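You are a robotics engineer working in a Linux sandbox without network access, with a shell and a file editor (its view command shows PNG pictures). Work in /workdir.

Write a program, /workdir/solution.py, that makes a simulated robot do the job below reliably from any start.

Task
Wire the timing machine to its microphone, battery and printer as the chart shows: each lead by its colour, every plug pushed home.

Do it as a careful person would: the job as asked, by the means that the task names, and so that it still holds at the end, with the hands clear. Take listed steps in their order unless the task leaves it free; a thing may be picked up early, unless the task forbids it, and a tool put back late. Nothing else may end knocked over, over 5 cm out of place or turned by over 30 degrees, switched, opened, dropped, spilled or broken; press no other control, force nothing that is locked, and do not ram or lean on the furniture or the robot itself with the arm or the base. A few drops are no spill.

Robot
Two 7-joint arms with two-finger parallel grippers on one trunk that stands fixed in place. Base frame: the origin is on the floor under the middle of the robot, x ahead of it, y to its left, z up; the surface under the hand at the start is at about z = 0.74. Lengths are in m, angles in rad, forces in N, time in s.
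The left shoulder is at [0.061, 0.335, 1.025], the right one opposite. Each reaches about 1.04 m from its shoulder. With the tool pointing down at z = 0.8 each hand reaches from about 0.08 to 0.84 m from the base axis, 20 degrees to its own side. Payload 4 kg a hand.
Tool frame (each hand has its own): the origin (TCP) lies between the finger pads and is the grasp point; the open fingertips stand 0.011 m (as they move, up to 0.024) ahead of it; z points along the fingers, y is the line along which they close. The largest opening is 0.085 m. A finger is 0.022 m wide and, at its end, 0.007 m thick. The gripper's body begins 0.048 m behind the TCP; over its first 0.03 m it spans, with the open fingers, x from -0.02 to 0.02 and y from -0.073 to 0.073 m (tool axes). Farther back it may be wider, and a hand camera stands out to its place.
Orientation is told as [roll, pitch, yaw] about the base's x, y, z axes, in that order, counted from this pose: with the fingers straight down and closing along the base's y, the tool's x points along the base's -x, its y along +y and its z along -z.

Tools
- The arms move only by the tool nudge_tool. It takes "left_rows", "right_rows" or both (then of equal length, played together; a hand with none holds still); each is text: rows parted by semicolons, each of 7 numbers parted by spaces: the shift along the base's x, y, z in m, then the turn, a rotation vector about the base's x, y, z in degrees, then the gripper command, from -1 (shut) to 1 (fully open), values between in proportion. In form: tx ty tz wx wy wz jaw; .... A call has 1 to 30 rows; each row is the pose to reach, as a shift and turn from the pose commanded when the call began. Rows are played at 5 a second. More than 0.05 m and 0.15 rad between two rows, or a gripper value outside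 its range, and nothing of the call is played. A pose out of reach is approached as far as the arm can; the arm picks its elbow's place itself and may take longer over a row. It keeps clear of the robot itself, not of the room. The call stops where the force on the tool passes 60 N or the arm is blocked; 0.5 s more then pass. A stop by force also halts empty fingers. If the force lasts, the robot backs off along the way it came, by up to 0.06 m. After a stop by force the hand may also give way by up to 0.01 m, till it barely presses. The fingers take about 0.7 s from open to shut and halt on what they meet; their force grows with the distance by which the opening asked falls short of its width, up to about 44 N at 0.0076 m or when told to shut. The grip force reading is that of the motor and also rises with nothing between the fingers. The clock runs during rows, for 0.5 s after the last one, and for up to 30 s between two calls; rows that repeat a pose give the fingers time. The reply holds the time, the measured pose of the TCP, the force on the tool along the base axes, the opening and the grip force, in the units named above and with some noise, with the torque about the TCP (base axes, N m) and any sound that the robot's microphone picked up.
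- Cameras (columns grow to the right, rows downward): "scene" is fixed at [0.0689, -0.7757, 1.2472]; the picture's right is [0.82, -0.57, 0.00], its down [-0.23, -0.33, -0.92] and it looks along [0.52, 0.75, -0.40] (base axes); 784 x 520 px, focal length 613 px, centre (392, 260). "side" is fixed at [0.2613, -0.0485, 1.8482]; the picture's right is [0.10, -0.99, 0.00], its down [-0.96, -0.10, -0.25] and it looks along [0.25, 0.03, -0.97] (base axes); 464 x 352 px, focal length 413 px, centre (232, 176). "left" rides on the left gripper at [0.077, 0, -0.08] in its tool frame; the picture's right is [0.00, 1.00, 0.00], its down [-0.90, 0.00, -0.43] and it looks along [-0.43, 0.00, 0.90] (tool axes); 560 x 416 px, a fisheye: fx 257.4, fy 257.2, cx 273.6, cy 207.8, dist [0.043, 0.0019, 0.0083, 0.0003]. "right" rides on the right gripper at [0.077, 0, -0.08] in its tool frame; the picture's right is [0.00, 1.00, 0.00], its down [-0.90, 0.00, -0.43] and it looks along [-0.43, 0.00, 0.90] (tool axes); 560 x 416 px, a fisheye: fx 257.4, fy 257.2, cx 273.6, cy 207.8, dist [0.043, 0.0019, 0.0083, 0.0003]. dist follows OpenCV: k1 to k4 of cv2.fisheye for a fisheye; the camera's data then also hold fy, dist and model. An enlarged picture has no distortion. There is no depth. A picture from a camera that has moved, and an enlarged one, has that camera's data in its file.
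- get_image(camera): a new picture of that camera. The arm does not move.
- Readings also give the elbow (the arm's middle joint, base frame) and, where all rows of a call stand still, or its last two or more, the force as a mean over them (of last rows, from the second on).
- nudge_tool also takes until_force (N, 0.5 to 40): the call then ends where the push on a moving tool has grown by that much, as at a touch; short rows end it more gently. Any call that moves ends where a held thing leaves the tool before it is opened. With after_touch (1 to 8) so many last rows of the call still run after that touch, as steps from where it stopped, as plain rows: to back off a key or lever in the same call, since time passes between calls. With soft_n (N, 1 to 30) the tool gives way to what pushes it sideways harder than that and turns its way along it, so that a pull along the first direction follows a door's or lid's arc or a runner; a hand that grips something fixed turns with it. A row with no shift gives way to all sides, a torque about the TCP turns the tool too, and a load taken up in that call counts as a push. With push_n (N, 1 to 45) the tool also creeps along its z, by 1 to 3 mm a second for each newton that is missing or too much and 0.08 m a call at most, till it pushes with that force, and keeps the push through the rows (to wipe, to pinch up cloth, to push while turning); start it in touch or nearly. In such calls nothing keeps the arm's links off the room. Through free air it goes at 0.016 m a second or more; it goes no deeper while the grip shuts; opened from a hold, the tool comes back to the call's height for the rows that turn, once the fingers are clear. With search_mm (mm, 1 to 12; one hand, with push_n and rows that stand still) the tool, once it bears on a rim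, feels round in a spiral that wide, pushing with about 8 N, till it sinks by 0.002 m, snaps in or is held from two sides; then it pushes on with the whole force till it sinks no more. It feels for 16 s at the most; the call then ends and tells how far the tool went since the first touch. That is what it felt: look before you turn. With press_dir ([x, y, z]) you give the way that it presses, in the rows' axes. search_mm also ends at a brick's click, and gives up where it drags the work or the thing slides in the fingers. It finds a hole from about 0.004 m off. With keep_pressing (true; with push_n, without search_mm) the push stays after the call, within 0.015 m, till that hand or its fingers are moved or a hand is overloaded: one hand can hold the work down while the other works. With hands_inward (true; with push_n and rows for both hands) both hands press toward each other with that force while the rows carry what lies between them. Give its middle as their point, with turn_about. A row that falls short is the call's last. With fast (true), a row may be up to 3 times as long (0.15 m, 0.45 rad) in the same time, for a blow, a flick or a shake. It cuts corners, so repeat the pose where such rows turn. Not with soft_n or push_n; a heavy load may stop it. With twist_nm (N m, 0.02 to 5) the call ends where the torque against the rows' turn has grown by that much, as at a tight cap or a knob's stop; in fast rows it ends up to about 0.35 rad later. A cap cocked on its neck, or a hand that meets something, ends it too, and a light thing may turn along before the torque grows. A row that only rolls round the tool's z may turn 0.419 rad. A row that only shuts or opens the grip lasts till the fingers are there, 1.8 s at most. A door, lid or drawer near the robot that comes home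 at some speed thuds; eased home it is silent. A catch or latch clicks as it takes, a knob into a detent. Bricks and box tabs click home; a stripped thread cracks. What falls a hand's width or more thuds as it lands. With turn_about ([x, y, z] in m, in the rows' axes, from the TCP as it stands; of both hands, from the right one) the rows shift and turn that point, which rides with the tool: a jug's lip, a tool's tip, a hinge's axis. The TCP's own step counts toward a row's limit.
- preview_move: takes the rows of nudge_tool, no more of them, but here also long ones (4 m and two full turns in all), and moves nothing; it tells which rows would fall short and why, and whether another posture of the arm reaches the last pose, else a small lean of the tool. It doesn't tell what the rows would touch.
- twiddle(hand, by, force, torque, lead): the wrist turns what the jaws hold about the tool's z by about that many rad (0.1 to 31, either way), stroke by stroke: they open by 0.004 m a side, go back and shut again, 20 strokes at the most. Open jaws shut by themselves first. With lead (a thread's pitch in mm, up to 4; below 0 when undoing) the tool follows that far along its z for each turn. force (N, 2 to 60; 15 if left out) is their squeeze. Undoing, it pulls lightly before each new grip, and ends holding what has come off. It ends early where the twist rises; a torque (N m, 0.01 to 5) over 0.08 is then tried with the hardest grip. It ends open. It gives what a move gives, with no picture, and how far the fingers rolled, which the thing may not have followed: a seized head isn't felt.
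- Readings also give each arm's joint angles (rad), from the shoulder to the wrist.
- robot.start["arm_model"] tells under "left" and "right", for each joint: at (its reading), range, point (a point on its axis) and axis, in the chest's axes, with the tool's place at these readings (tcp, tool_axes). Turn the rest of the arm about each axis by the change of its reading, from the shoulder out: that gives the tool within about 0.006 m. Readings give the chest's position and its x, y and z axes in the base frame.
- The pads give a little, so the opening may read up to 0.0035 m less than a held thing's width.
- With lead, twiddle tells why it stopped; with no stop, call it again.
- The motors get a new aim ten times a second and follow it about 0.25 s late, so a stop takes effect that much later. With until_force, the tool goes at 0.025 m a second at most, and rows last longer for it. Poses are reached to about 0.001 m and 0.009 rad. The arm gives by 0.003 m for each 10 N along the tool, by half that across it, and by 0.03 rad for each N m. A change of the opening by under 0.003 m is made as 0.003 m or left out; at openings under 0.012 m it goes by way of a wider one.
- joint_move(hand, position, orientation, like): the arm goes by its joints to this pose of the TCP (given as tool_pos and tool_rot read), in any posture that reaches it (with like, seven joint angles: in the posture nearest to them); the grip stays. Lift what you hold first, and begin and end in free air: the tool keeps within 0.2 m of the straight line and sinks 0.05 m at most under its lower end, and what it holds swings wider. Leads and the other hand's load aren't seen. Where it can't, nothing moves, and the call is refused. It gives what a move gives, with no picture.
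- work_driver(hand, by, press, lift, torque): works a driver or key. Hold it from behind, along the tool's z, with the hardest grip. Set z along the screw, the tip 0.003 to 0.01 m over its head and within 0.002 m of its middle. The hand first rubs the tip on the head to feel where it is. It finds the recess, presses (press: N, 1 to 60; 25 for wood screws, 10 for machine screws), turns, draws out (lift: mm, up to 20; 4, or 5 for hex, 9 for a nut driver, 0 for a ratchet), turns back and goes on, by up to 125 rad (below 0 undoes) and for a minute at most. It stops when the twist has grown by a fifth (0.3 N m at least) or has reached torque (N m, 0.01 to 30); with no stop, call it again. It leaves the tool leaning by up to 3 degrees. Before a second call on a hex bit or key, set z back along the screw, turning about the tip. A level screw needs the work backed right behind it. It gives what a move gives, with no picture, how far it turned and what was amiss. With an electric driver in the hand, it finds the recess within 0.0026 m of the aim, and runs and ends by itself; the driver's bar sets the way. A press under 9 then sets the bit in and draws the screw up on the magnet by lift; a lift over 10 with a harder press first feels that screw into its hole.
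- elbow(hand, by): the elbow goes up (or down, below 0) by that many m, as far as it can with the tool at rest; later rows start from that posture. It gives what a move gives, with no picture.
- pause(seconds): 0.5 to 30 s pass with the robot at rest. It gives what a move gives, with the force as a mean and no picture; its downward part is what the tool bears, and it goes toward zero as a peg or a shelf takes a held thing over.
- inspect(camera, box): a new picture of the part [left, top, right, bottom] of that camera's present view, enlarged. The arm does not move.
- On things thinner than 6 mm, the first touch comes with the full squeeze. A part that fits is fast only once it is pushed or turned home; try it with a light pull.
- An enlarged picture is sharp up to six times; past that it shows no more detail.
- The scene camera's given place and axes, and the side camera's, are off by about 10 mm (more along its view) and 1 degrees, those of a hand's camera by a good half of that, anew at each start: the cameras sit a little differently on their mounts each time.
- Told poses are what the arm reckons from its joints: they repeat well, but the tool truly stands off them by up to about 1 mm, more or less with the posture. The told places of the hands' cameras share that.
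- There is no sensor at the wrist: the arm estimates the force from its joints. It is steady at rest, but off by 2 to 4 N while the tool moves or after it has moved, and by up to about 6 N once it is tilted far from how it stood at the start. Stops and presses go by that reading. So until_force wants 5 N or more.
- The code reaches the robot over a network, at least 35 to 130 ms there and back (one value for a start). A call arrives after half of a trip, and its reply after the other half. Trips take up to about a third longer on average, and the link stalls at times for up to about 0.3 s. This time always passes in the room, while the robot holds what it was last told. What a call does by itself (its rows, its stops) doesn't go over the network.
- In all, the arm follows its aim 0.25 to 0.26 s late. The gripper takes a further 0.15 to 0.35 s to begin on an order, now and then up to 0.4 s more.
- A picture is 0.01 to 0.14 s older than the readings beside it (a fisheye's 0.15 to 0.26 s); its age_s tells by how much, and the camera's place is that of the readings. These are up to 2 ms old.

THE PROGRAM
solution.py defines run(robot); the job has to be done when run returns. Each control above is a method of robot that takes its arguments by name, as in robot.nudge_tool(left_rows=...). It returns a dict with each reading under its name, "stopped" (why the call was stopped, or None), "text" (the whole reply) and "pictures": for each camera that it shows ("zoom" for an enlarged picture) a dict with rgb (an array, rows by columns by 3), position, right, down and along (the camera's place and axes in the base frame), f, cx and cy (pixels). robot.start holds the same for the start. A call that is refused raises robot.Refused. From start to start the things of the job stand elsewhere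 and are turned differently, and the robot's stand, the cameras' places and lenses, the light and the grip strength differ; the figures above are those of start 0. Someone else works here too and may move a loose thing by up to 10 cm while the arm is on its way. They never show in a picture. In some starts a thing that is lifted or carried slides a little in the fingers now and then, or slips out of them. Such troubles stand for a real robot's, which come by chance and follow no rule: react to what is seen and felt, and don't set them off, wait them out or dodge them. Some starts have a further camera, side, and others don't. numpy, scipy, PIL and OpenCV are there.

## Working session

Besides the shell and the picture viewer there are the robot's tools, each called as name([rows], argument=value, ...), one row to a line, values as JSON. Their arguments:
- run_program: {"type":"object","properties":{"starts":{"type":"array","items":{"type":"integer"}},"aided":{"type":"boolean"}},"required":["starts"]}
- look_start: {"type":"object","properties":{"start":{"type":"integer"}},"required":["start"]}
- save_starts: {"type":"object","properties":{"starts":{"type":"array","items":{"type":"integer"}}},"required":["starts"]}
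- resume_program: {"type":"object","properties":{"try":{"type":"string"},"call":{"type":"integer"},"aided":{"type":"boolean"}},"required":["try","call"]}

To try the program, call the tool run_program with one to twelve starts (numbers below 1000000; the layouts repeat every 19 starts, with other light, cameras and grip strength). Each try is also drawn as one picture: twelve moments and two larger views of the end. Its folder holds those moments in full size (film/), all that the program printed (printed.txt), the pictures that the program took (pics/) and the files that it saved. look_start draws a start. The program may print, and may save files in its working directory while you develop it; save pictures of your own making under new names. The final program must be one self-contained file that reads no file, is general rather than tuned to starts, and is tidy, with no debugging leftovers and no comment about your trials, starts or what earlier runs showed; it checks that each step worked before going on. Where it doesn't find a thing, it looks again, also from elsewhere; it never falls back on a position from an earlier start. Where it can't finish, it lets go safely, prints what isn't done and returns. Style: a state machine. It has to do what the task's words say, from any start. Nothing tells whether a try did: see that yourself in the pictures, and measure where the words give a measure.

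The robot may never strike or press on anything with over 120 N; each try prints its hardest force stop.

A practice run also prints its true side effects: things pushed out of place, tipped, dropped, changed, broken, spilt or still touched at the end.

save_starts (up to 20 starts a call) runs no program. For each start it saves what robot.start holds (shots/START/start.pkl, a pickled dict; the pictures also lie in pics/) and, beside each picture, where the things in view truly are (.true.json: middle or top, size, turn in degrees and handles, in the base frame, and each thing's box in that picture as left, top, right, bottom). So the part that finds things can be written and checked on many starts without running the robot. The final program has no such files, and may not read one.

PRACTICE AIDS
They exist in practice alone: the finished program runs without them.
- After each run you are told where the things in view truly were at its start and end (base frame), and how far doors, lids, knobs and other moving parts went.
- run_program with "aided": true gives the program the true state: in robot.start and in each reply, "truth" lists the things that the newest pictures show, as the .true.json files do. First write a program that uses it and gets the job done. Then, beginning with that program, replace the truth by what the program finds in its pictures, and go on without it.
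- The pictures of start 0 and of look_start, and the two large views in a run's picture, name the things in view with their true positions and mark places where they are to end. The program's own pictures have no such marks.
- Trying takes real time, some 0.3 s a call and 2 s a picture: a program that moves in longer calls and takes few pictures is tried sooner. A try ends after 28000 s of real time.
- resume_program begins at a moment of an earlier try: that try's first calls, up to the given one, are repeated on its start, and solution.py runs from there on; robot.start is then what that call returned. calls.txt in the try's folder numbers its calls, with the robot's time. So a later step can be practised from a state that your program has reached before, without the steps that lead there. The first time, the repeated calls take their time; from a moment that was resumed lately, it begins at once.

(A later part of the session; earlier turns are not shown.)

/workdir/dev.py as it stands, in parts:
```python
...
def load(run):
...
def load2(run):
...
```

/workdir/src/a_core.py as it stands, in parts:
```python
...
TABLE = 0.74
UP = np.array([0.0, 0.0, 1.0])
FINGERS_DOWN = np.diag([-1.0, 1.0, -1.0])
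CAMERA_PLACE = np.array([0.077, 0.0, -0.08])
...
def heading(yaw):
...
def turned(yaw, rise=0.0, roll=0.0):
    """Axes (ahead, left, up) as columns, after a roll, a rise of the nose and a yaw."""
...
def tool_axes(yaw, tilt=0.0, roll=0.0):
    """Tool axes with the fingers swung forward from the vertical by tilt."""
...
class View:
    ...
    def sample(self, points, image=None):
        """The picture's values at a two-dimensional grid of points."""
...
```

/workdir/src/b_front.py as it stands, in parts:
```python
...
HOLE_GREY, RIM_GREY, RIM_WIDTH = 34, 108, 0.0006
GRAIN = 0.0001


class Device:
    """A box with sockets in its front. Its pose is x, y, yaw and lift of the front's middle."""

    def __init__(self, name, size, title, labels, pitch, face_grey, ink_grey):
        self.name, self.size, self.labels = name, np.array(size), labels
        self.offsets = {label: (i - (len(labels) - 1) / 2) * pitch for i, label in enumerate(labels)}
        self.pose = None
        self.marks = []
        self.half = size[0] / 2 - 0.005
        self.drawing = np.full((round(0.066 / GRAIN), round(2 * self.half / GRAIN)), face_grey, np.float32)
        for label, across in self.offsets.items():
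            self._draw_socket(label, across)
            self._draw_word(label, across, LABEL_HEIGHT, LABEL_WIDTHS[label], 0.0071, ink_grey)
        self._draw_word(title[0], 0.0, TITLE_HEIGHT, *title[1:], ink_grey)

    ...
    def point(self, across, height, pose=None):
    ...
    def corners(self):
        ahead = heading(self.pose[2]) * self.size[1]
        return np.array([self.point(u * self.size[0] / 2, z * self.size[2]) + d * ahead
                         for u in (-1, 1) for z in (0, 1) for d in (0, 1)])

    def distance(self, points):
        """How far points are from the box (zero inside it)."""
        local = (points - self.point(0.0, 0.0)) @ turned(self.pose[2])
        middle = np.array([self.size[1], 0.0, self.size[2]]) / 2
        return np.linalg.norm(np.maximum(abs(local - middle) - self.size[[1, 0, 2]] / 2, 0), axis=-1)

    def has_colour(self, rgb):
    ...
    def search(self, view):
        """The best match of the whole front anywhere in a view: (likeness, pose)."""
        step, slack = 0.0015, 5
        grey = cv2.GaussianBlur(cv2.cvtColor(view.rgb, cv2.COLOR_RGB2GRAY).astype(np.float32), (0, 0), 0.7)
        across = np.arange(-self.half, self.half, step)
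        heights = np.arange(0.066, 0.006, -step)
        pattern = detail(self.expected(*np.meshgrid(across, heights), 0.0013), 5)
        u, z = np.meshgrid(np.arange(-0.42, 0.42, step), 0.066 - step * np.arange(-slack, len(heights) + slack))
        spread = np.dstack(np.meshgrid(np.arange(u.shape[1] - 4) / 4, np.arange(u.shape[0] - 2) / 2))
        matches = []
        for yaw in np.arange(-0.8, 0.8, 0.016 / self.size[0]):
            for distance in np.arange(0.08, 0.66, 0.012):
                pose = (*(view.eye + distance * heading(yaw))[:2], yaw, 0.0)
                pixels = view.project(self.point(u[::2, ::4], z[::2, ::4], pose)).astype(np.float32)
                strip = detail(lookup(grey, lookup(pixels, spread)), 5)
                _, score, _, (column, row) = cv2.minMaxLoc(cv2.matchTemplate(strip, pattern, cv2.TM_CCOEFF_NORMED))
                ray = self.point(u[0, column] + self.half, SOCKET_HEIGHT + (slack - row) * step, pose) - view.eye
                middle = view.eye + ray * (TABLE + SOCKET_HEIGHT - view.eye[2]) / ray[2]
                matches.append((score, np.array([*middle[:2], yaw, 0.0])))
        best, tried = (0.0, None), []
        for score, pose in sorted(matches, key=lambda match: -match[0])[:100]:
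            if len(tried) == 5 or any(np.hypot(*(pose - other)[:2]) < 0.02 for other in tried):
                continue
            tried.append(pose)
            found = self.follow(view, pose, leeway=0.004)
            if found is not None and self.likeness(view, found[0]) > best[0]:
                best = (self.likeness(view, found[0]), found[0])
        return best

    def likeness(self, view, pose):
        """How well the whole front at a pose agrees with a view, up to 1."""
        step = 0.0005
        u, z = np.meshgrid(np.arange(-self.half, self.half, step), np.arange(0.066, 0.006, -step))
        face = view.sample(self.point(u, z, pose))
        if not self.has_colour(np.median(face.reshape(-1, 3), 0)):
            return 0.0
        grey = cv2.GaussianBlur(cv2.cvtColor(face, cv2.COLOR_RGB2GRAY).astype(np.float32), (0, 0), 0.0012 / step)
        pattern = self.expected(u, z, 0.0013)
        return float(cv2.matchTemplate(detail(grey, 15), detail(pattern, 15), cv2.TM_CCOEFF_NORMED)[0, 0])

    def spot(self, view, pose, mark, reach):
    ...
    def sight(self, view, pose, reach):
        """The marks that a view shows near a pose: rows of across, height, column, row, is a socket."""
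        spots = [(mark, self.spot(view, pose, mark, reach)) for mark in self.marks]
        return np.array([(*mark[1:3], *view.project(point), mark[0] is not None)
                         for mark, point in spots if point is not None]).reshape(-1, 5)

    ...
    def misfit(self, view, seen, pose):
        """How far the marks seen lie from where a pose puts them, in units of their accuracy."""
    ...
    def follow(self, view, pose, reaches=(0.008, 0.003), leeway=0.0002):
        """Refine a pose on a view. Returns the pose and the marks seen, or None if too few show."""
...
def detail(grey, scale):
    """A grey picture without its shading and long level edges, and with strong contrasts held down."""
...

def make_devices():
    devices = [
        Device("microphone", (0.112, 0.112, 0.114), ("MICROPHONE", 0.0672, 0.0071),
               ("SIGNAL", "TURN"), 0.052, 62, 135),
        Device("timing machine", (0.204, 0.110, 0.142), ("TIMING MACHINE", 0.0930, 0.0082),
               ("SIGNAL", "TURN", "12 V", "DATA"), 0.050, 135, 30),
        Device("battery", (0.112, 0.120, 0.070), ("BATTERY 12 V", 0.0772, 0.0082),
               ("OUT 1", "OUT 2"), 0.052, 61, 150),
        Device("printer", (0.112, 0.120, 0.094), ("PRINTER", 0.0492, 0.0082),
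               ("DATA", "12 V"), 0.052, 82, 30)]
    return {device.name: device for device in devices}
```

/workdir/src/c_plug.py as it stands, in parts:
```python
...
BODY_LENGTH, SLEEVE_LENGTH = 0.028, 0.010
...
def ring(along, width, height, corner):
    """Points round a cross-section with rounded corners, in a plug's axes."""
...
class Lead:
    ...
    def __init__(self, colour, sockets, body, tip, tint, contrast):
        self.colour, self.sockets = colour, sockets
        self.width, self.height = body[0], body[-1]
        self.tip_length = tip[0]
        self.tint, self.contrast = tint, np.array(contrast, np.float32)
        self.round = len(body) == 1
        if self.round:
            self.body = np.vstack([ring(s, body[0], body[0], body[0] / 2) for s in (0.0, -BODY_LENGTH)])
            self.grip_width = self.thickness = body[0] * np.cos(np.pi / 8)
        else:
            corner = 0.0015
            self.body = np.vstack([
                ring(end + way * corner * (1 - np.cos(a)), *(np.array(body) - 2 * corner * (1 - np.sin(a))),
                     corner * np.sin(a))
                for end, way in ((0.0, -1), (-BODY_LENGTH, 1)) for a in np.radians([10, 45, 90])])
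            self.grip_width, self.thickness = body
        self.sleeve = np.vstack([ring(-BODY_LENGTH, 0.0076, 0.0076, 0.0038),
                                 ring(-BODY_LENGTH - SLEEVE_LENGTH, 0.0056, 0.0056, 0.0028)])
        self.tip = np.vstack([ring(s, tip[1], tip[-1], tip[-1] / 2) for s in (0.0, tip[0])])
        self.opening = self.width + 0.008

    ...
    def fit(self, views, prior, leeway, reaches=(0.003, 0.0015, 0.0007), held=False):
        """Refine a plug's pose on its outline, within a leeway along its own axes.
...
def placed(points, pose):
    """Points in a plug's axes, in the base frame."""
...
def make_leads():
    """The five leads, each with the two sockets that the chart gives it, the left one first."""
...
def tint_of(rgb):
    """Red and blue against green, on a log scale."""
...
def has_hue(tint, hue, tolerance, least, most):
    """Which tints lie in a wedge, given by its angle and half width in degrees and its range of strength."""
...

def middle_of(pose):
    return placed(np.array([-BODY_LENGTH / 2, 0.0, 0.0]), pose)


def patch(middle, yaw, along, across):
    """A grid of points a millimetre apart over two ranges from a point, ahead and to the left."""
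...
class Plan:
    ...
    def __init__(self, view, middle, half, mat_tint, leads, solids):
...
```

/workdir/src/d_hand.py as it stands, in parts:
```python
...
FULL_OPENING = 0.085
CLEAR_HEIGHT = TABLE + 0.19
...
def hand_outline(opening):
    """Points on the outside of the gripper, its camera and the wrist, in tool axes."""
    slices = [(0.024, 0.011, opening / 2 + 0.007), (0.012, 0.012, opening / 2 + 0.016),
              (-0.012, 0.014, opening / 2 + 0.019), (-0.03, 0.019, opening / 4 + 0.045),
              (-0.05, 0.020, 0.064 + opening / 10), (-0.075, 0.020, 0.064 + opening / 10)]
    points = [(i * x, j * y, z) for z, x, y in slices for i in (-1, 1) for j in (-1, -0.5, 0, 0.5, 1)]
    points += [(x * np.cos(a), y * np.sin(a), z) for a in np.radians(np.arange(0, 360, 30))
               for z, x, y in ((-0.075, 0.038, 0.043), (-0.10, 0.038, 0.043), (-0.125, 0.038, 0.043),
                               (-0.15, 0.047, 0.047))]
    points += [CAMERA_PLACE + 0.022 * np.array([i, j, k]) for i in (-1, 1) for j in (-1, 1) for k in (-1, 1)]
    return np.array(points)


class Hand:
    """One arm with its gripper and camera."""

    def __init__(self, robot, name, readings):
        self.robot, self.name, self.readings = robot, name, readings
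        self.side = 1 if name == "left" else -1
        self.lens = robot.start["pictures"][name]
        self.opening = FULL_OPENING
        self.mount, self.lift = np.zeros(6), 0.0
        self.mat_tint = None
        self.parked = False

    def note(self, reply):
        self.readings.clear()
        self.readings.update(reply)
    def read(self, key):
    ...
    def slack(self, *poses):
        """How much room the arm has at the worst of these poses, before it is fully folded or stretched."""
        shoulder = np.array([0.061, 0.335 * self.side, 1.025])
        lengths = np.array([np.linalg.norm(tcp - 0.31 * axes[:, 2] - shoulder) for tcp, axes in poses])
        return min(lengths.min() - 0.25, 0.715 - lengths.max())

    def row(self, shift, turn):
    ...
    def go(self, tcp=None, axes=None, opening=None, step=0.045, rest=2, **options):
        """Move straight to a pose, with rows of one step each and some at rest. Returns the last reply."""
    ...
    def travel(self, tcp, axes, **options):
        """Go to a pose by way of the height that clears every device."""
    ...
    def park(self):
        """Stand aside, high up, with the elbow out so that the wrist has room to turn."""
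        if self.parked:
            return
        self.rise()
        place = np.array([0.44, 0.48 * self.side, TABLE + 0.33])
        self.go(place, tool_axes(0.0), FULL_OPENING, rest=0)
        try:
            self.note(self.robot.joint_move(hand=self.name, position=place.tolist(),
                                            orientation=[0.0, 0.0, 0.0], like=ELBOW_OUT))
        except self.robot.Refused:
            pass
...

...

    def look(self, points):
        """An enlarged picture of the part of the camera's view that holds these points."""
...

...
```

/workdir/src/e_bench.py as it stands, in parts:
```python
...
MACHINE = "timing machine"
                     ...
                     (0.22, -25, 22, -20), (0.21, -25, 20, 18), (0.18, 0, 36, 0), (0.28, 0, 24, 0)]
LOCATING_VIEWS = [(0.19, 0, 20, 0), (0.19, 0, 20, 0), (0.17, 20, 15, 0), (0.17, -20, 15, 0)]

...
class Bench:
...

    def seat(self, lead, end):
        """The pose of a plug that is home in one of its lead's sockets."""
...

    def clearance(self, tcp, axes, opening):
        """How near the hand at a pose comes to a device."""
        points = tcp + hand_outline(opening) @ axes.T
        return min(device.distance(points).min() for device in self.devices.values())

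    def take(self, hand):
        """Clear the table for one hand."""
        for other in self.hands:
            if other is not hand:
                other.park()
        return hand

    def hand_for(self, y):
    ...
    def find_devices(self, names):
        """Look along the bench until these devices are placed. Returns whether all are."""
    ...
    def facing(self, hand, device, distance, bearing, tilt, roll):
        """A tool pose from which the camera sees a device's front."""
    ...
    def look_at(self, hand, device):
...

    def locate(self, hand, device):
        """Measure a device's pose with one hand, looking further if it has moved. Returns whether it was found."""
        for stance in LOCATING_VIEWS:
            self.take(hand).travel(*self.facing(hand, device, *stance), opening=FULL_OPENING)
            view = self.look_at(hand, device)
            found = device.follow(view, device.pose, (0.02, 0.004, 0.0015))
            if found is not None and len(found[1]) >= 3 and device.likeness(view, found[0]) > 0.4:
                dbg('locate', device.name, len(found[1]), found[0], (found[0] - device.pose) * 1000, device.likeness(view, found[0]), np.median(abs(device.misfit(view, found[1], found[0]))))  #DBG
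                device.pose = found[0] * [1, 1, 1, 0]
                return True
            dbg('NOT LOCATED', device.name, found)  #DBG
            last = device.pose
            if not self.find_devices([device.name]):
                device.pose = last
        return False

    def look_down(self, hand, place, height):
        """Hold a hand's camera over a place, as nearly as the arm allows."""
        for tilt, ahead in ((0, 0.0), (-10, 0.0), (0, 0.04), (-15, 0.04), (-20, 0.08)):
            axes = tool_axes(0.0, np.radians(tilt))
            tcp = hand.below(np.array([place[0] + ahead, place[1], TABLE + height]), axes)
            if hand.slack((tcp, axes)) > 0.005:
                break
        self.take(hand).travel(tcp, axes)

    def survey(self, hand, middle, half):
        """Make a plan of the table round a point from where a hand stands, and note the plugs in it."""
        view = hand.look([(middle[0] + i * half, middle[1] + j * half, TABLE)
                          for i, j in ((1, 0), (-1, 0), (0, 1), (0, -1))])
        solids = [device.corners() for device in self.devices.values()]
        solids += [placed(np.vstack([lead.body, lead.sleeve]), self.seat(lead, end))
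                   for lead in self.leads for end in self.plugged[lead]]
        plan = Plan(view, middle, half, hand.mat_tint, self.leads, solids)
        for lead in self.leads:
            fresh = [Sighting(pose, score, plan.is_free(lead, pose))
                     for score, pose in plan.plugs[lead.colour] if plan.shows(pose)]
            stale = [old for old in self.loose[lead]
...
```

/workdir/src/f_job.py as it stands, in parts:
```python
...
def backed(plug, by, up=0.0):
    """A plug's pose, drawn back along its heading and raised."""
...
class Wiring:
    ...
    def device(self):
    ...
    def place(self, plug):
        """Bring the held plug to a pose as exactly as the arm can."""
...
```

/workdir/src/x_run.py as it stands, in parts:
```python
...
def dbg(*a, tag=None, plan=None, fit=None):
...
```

View /workdir/v/a.png

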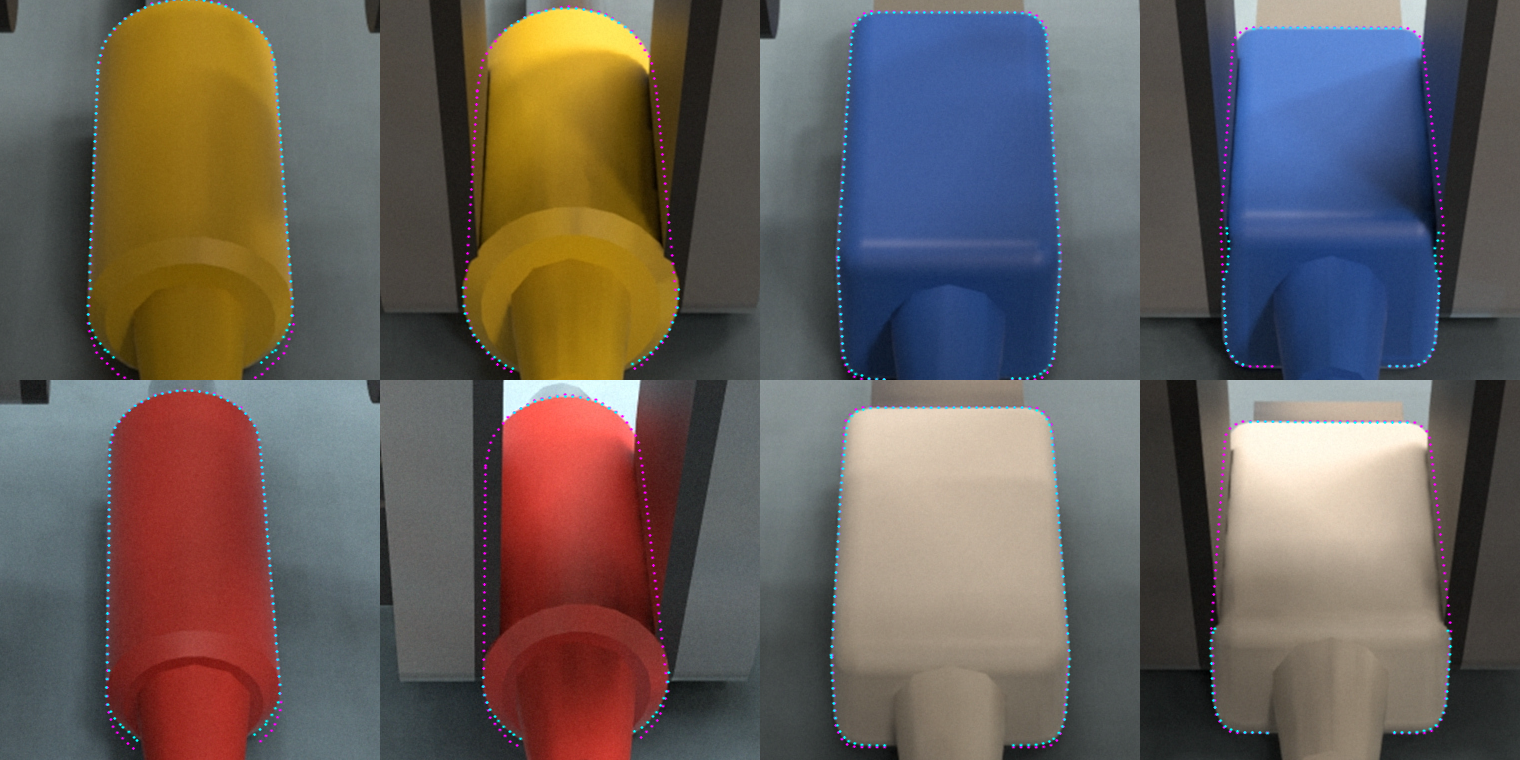

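```bash
cd /workdir; cat > t19.py <<'E'
from viz import *
V,N,D=load2('runs/008_start0'); VI={v.i:v for v in V}; L={l.colour:l for l in make_leads()}
F=[f for f in N['fits'] if f[0]=='fit' and f[1]<2400]
def true_tilt(v,c,p):
    ts=[t for t in v.truth or [] if t['name']==c+' plug']
    return min(ts,key=lambda t:np.linalg.norm(np.array(t['centre'])-p[:3])) if ts else None
def model(l,cf,cr,length):
    w=l.width
    if l.round: l.body=np.vstack([ring(s,d,d,d/2) for s,d in((0,w-2*cf),(-cf,w),(cr-length,w),(-length,w-2*cr))])
    else:
        c=cf; b=np.array([l.width,l.height])
        l.body=np.vstack([ring(end+way*c*(1-np.cos(a)),*(b-2*c*(1-np.sin(a))),c*np.sin(a)) for end,way in((0.0,-1),(-length,1)) for a in np.radians([10,45,90])])
for cols,opts in((('yellow','red','green'),[(1e-5,.001,.028),(.001,.001,.028),(.0005,.001,.028)]),(('blue','white'),[(.0015,0,.028),(.002,0,.028),(.0025,0,.028)])):
  for o in opts:
    out={}
    for k,f in enumerate(F):
        if f[8] not in cols or f[2] not in('overhead','two views','closed'): continue
        l=L[f[8]]; model(l,*o); v=VI[f[1]]; p=f[9].copy(); p[4]=0
        t=true_tilt(v,f[8],p)
        if t is None or t['tilt']!=90 or t['centre'][2]>0.7465: continue
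        if f[2]=='overhead': ov=v; continue
        if f[2]=='two views':
            p0,_=l.fit([ov,v],p,np.array([.002,.002,.002,.1,.001]))
            q,sh=l.fit([ov,v],p0,np.array([.002,.002,.002,.1,.1]),(.0015,.0007))
            out.setdefault((f[8],'two'),[]).append((q[4],(p0[2]-TABLE-l.thickness/2)*1000))
        else:
            p0,_=l.fit([v],p,np.array([.0005,.002,.0004,.003,.001]),held=True)
            q,sh=l.fit([v],p0,np.array([.0005,.002,.0004,.003,.1]),(.0015,.0007),held=True)
            out.setdefault((f[8],'held'),[]).append((q[4],(p0[2]-TABLE-l.thickness/2)*1000))
    print(o)
    for k,a in out.items(): a=np.array(a); print('  ',k,len(a),a[:,0].round(3),a[:,1].round(1))
E
python t19.py
```

```text
(1e-05, 0.001, 0.028)
   ('yellow', 'two') 5 [0.022 0.018 0.038 0.02  0.033] [-1.1  0.1  0.2 -0.6 -0.1]
   ('yellow', 'held') 2 [-0.003 -0.021] [-0.2 -0.1]
   ('red', 'two') 2 [0.027 0.052] [-1.9 -0.1]
   ('red', 'held') 2 [-0.005 -0.014] [-0.6 -0.2]
(0.001, 0.001, 0.028)
   ('yellow', 'two') 5 [0.018 0.001 0.052 0.001 0.038] [-1.2  0.8  0.4 -0.2  0.5]
   ('yellow', 'held') 2 [ 0.015 -0.001] [0.4 0.5]
   ('red', 'two') 2 [0.021 0.055] [-2.   0.6]
   ('red', 'held') 2 [0.015 0.006] [0.  0.4]
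(0.0005, 0.001, 0.028)
   ('yellow', 'two') 5 [0.025 0.013 0.046 0.001 0.027] [-1.1  0.4  0.5 -0.4  0.2]
   ('yellow', 'held') 2 [ 0.004 -0.011] [0.1 0.2]
   ('red', 'two') 2 [0.018 0.048] [-2.   0.3]
   ('red', 'held') 2 [ 0.004 -0.004] [-0.3  0.1]
(0.0015, 0, 0.028)
   ('blue', 'two') 6 [-0.055 -0.038 -0.011  0.033  0.033 -0.035] [ 0.3 -0.  -0.4 -0.  -0.4 -0.1]
   ('white', 'two') 1 [-0.032] [-0.]
   ('white', 'held') 1 [-0.012] [-0.2]
(0.002, 0, 0.028)
   ('blue', 'two') 6 [-0.009  0.003  0.039  0.07   0.047  0.02 ] [ 0.5  0.2 -0.2  0.3 -0.1  0.2]
   ('white', 'two') 1 [0.001] [0.3]
   ('white', 'held') 1 [0.004] [0.5]
(0.0025, 0, 0.028)
   ('blue', 'two') 6 [0.04  0.05  0.062 0.051 0.052 0.05 ] [0.7 0.4 0.  0.5 0.2 0.4]
   ('white', 'two') 1 [0.03] [0.9]
   ('white', 'held') 1 [0.033] [0.6]
```

```bash
cd /workdir; cp -r src src_v1; python - <<'E'
import re
def sub(path, old, new, count=1):
    s=open(path).read(); assert old in s, (path, old[:60]); open(path,'w').write(s.replace(old,new,count))
B='src/b_front.py'
sub(B,'''GRAIN = 0.0001

''','''GRAIN = 0.0001
# The solid blocks of each device: from and to which depth, half width and height.
BLOCKS = {"microphone": [(0.0, 0.112, 0.056, 0.070), (0.037, 0.080, 0.036, 0.114)],
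          "timing machine": [(0.0, 0.110, 0.102, 0.142)],
          "battery": [(0.0, 0.120, 0.056, 0.070)],
          "printer": [(0.0, 0.120, 0.056, 0.076), (0.055, 0.112, 0.040, 0.094)]}
# Bare places on each top: how far towards the hand that presses there, depth and height.
BARE_PLACES = {"microphone": [(0.040, 0.020, 0.070), (0.040, 0.096, 0.070)],
               "timing machine": [(0.070, 0.050, 0.142), (0.020, 0.060, 0.142), (0.070, 0.075, 0.142)],
               "battery": [(0.0, 0.050, 0.070), (0.030, 0.040, 0.070), (0.030, 0.080, 0.070), (-0.020, 0.080, 0.070)],
               "printer": [(0.020, 0.080, 0.094), (-0.010, 0.085, 0.094), (0.042, 0.025, 0.076)]}

''')
sub(B,'''    def __init__(self, name, size, title, labels, pitch, face_grey, ink_grey):
        self.name, self.size, self.labels = name, np.array(size), labels
''','''    def __init__(self, name, title, labels, pitch, face_grey, ink_grey):
        self.name, self.blocks = name, np.array(BLOCKS[name])
        _, self.depth, half_width, self.height = self.blocks.max(0)
        self.width = 2 * half_width
''')
sub(B,'''        self.marks = []
        self.half = size[0] / 2 - 0.005
''','''        self.taken = set()
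        self.marks = []
        self.half = half_width - 0.005
''')
sub(B,'''        ahead = heading(self.pose[2]) * self.size[1]
        return np.array([self.point(u * self.size[0] / 2, z * self.size[2]) + d * ahead
''','''        ahead = heading(self.pose[2]) * self.depth
        return np.array([self.point(u * self.width / 2, z * self.height) + d * ahead
''')
sub(B,'''        """How far points are from the box (zero inside it)."""
        local = (points - self.point(0.0, 0.0)) @ turned(self.pose[2])
        middle = np.array([self.size[1], 0.0, self.size[2]]) / 2
        return np.linalg.norm(np.maximum(abs(local - middle) - self.size[[1, 0, 2]] / 2, 0), axis=-1)
''','''        """How far points are from the device (zero inside it)."""
        local = (points - self.point(0.0, 0.0)) @ turned(self.pose[2])
        return np.min([np.linalg.norm(local - np.clip(local, [near, -half, 0.0], [far, half, height]), axis=-1)
                       for near, far, half, height in self.blocks], 0)

    def uncovered(self, across, height):
        """Which places of the front are not behind a plug or its cable."""
        bare = np.ones(across.shape, bool)
        for label in self.taken:
            bare &= (height > 0.052) | (height > 0.030) & (abs(across - self.offsets[label]) > 0.022)
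        return bare
''')
sub(B,'''        pattern = detail(self.expected(*np.meshgrid(across, heights), 0.0013), 5)
''','''        grid = np.meshgrid(across, heights)
        pattern = detail(self.expected(*grid, 0.0013), 5) * self.uncovered(*grid)
''')
sub(B,'0.016 / self.size[0]','0.016 / self.width')
sub(B,'''        pattern = self.expected(u, z, 0.0013)
        return float(cv2.matchTemplate(detail(grey, 15), detail(pattern, 15), cv2.TM_CCOEFF_NORMED)[0, 0])
''','''        bare = self.uncovered(u, z)
        seen, expected = (detail(image, 15)[bare][None] for image in (grey, self.expected(u, z, 0.0013)))
        return float(cv2.matchTemplate(seen, expected, cv2.TM_CCOEFF_NORMED)[0, 0])
''')
sub(B,'''for mark in self.marks]
        return np.array''','''for mark in self.marks if mark[0] not in self.taken]
        return np.array''')
s=open(B).read(); s=s[:s.index('def make_devices')]+'''def make_devices():
    devices = [
        Device("microphone", ("MICROPHONE", 0.0672, 0.0071), ("SIGNAL", "TURN"), 0.052, 62, 135),
        Device("timing machine", ("TIMING MACHINE", 0.0930, 0.0082), ("SIGNAL", "TURN", "12 V", "DATA"),
               0.050, 135, 30),
        Device("battery", ("BATTERY 12 V", 0.0772, 0.0082), ("OUT 1", "OUT 2"), 0.052, 61, 150),
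        Device("printer", ("PRINTER", 0.0492, 0.0082), ("DATA", "12 V"), 0.052, 82, 30)]
    return {device.name: device for device in devices}
'''; open(B,'w').write(s)
C='src/c_plug.py'
sub(C,'''            self.body = np.vstack([ring(s, body[0], body[0], body[0] / 2) for s in (0.0, -BODY_LENGTH)])
''','''            sections = ((0.0, 0.0014), (-0.0007, 0.0), (0.001 - BODY_LENGTH, 0.0), (-BODY_LENGTH, 0.002))
            self.body = np.vstack([ring(s, *(body[0] - less) * np.array([1, 1, 0.5])) for s, less in sections])
''')
sub(C,'corner = 0.0015','corner = 0.0019')
D='src/d_hand.py'
sub(D,'''               for z, x, y in ((-0.075, 0.038, 0.043), (-0.10, 0.038, 0.043), (-0.125, 0.038, 0.043),
                               (-0.15, 0.047, 0.047))]
''','''               for z, x, y in [(z, 0.038, 0.043) for z in (-0.075, -0.10, -0.125)]
               + [(z, 0.047, 0.047) for z in (-0.15, -0.19, -0.23, -0.27, -0.31)]]
''')
sub(D,'''    return np.array(points)

''','''    return np.array(points)


def hand_distance(points, tcp, axes):
    """How far points are from a hand that holds a plug, taken as rounded bars: fingers, knuckles, wrist, camera."""
    local = (points - tcp) @ axes
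    bars = [((0, 0, -0.04), (0, 0, 0.008), 0.026), ((0, -0.046, -0.055), (0, 0.046, -0.055), 0.029),
            ((0, 0, -0.31), (0, 0, -0.11), 0.048), (CAMERA_PLACE, CAMERA_PLACE, 0.035)]
    return np.min([np.linalg.norm(local - np.clip(local, low, high), axis=-1) - radius
                   for low, high, radius in bars], 0)

''')
sub(D,'''        self.lens = robot.start''','''        self.shoulder = np.array([0.061, 0.335 * self.side, 1.025])
        self.berth = np.array([0.44, 0.48 * self.side, TABLE + 0.33])
        self.lens = robot.start''')
sub(D,'''        shoulder = np.array([0.061, 0.335 * self.side, 1.025])
        lengths = np.array([np.linalg.norm(tcp - 0.31 * axes[:, 2] - shoulder) for tcp, axes in poses])
        return min(lengths.min() - 0.25, 0.715 - lengths.max())
''','''        lengths = np.array([np.linalg.norm(tcp - 0.31 * axes[..., 2] - self.shoulder, axis=-1) for tcp, axes in poses])
        return np.minimum(lengths.min(0) - 0.25, 0.715 - lengths.max(0))
''')
sub(D,'''        place = np.array([0.44, 0.48 * self.side, TABLE + 0.33])
        self.go(place, tool_axes(0.0), FULL_OPENING, rest=0)
''','''        self.go(self.berth, tool_axes(0.0), rest=0)
''')
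sub(D,'position=place.tolist()','position=self.berth.tolist()')
sub(D,'''        self.parked = False

    def note''','''        self.parked = False
        self.snapped = False

    def note''')
sub(D,'''            self.parked = False
            if reply''','''            self.parked = False
            self.snapped |= "snap" in str(reply.get("heard"))
            if reply''')
sub(D,'''    def look(self, points):''','''    def look(self, points):''')
E_='src/e_bench.py'
sub(E_,'''    def seat(self, lead, end):''','''    def note_plugged(self, lead, end, plugged):
        name, label = lead.sockets[end]
        for group, member in ((self.plugged[lead], end), (self.devices[name].taken, label)):
            (group.add if plugged else group.discard)(member)

    def seat(self, lead, end):''')
sub(E_,'''        points = tcp + hand_outline(opening) @ axes.T
        return min(device.distance(points).min() for device in self.devices.values())

    def take(self, hand):
        """Clear the table for one hand."""
        for other in self.hands:
            if other is not hand:
                other.park()
        return hand
''','''        return self.distance(tcp + hand_outline(opening) @ axes.T).min()

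    def distance(self, points):
        return np.min([device.distance(points) for device in self.devices.values()], 0)

    def other(self, hand):
        return self.hands[hand is self.hands[0]]

    def take(self, hand):
        """Clear the table for one hand."""
        self.other(hand).park()
        return hand

    def braces(self, hand, device, taken):
        """Poses in which a hand can press on a device's top, clear of the other hand's poses; the best first."""
        outline = hand_outline(0.0)
        tips, upper = outline[outline[:, 2] > 0.02], outline[outline[:, 2] < 0.0]

        def room(tcp, axes):
            points = tcp[:, None] + upper @ axes.transpose(0, 2, 1)
            return np.min([self.distance(points), *(hand_distance(points, *pose) for pose in taken)], 0).min(1)

        braces = []
        for aside, depth, height in BARE_PLACES[device.name]:
            spot = device.point(-hand.side * aside, height) + depth * heading(device.pose[2])
            straight = np.arctan2(*(spot - hand.shoulder)[1::-1])
            angles = np.radians(np.reshape(np.meshgrid(np.arange(-30, 80, 15), np.arange(8, 60, 10),
                                                       np.arange(0, 360, 40)), (3, -1)).T)
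            axes = np.array([turned(straight - hand.side * bearing, lean) @ tool_axes(spin)
                             for bearing, lean, spin in angles])
            tcp = spot - 0.024 * axes[..., 2]
            tcp[:, 2] = spot[2] - (tips @ axes.transpose(0, 2, 1))[..., 2].min(1)
            slack, gap = hand.slack((tcp, axes)), room(tcp, axes)
            turn = Rotation.from_matrix(axes @ FINGERS_DOWN.T).magnitude()
            costs = 0.6 * angles[:, 1] + 0.3 * turn - 80 * np.minimum(gap, 0.028) - 12 * np.minimum(slack, 0.05)
            braces += [(costs[i], tcp[i], axes[i]) for i in np.flatnonzero((slack > 0) & (gap > 0.011))]
        for _, tcp, axes in sorted(braces, key=lambda brace: brace[0])[:150]:
            over = np.array([*tcp[:2], max(tcp[2] + 0.035, CLEAR_HEIGHT)])
            shares = np.linspace(0, 1, 12)[:, None]
            turn = Rotation.from_matrix(FINGERS_DOWN @ axes.T).as_rotvec()
            places = np.vstack([over + shares * (hand.berth - over), over + shares * (tcp - over)])
            turns = Rotation.from_rotvec(np.vstack([shares * turn, 0 * shares * turn])).as_matrix() @ axes
            if room(places, turns).min() > 0.011:
                yield over, tcp, axes
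''')
s=open(E_).read()
a=s.index('    def locate(self'); b=s.index('    def look_down(')
s=s[:a]+'''    def locate(self, hand, device):
        """Measure a device's pose with one hand, looking further if it has moved. Returns whether it was found."""
        last = device.pose
        for lookout in range(2):
            for stance in LOCATING_VIEWS:
                self.take(hand).travel(*self.facing(hand, device, *stance), opening=FULL_OPENING)
                view = self.look_at(hand, device)
                found = device.follow(view, device.pose, (0.02, 0.004, 0.0015))
                if found is None or device.likeness(view, found[0]) < 0.6:
                    dbg('not followed', device.name, found and (len(found[1]), device.likeness(view, found[0])))  #DBG
                    likeness, pose = device.search(view)
                    found = device.follow(view, pose, (0.004, 0.0015)) if likeness > 0.65 else None
                if found is not None:
                    dbg('locate', device.name, len(found[1]), found[0], (found[0] - device.pose) * 1000, device.likeness(view, found[0]), np.median(abs(device.misfit(view, found[1], found[0]))))  #DBG
                    device.pose = found[0] * [1, 1, 1, 0]
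                    return True
                dbg('NOT LOCATED', device.name)  #DBG
            if lookout or not self.find_devices([device.name]):
                break
        device.pose = last
        return False

    def examine(self, hand, lead, end):
        """How a plug sits in its socket, seen from where the device was located; None if it isn't there."""
        seat = self.seat(lead, end)
        corners = [(s, t, 0.0) for s in (-0.04 - lead.tip_length, 0.01) for t in (-0.02, 0.02)]
        view = hand.look(placed(np.array(corners), seat))
        leeway = np.array([0.003, 0.0005, 0.0002, 0.04, 0.03])
        plug, share = max((lead.fit([view], backed(seat, gap), leeway) for gap in np.arange(0, lead.tip_length, 0.003)),
                          key=lambda fit: fit[1])
        top = patch(middle_of(plug) + lead.thickness / 2 * UP, plug[3], (-0.008, 0.008), (-0.002, 0.002))
        tint = np.median(tint_of(view.sample(top)), (0, 1)) - hand.mat_tint
        dbg('examine', lead.colour, end, (plug - seat)[:3] @ turned(seat[3]) * 1000, (plug - seat)[3:], share, tint, fit=(view, lead, plug, False))  #DBG
        return plug if share > 0.7 or share > 0.45 and has_hue(tint, *lead.tint) else None

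'''+s[b:]
s=s.replace("LOCATING_VIEWS = [(0.19, 0, 20, 0), (0.19, 0, 20, 0), (0.17, 20, 15, 0), (0.17, -20, 15, 0)]","LOCATING_VIEWS = [(0.19, 0, 20, 0), (0.15, 20, 10, 0), (0.15, -20, 10, 0)]")
open(E_,'w').write(s)
sub(C,'''def middle_of(pose):''','''def backed(pose, by):
    """A plug's pose, drawn back along its heading."""
    return pose - np.append(by * heading(pose[3]), [0.0, 0.0])


def middle_of(pose):''')
E
grep -n "size" src/*.py | grep -v "resize\|sizes" | cut -c1-140
```

```text
src/a_core.py:64:        """The size of a pixel at a point."""
src/d_hand.py:145:        size = np.array(self.lens["rgb"].shape[1::-1])
src/d_hand.py:146:        low = np.clip(pixels.min(0), 0, size - 41)
src/d_hand.py:147:        high = np.clip(pixels.max(0), low + 40, size - 1)
```

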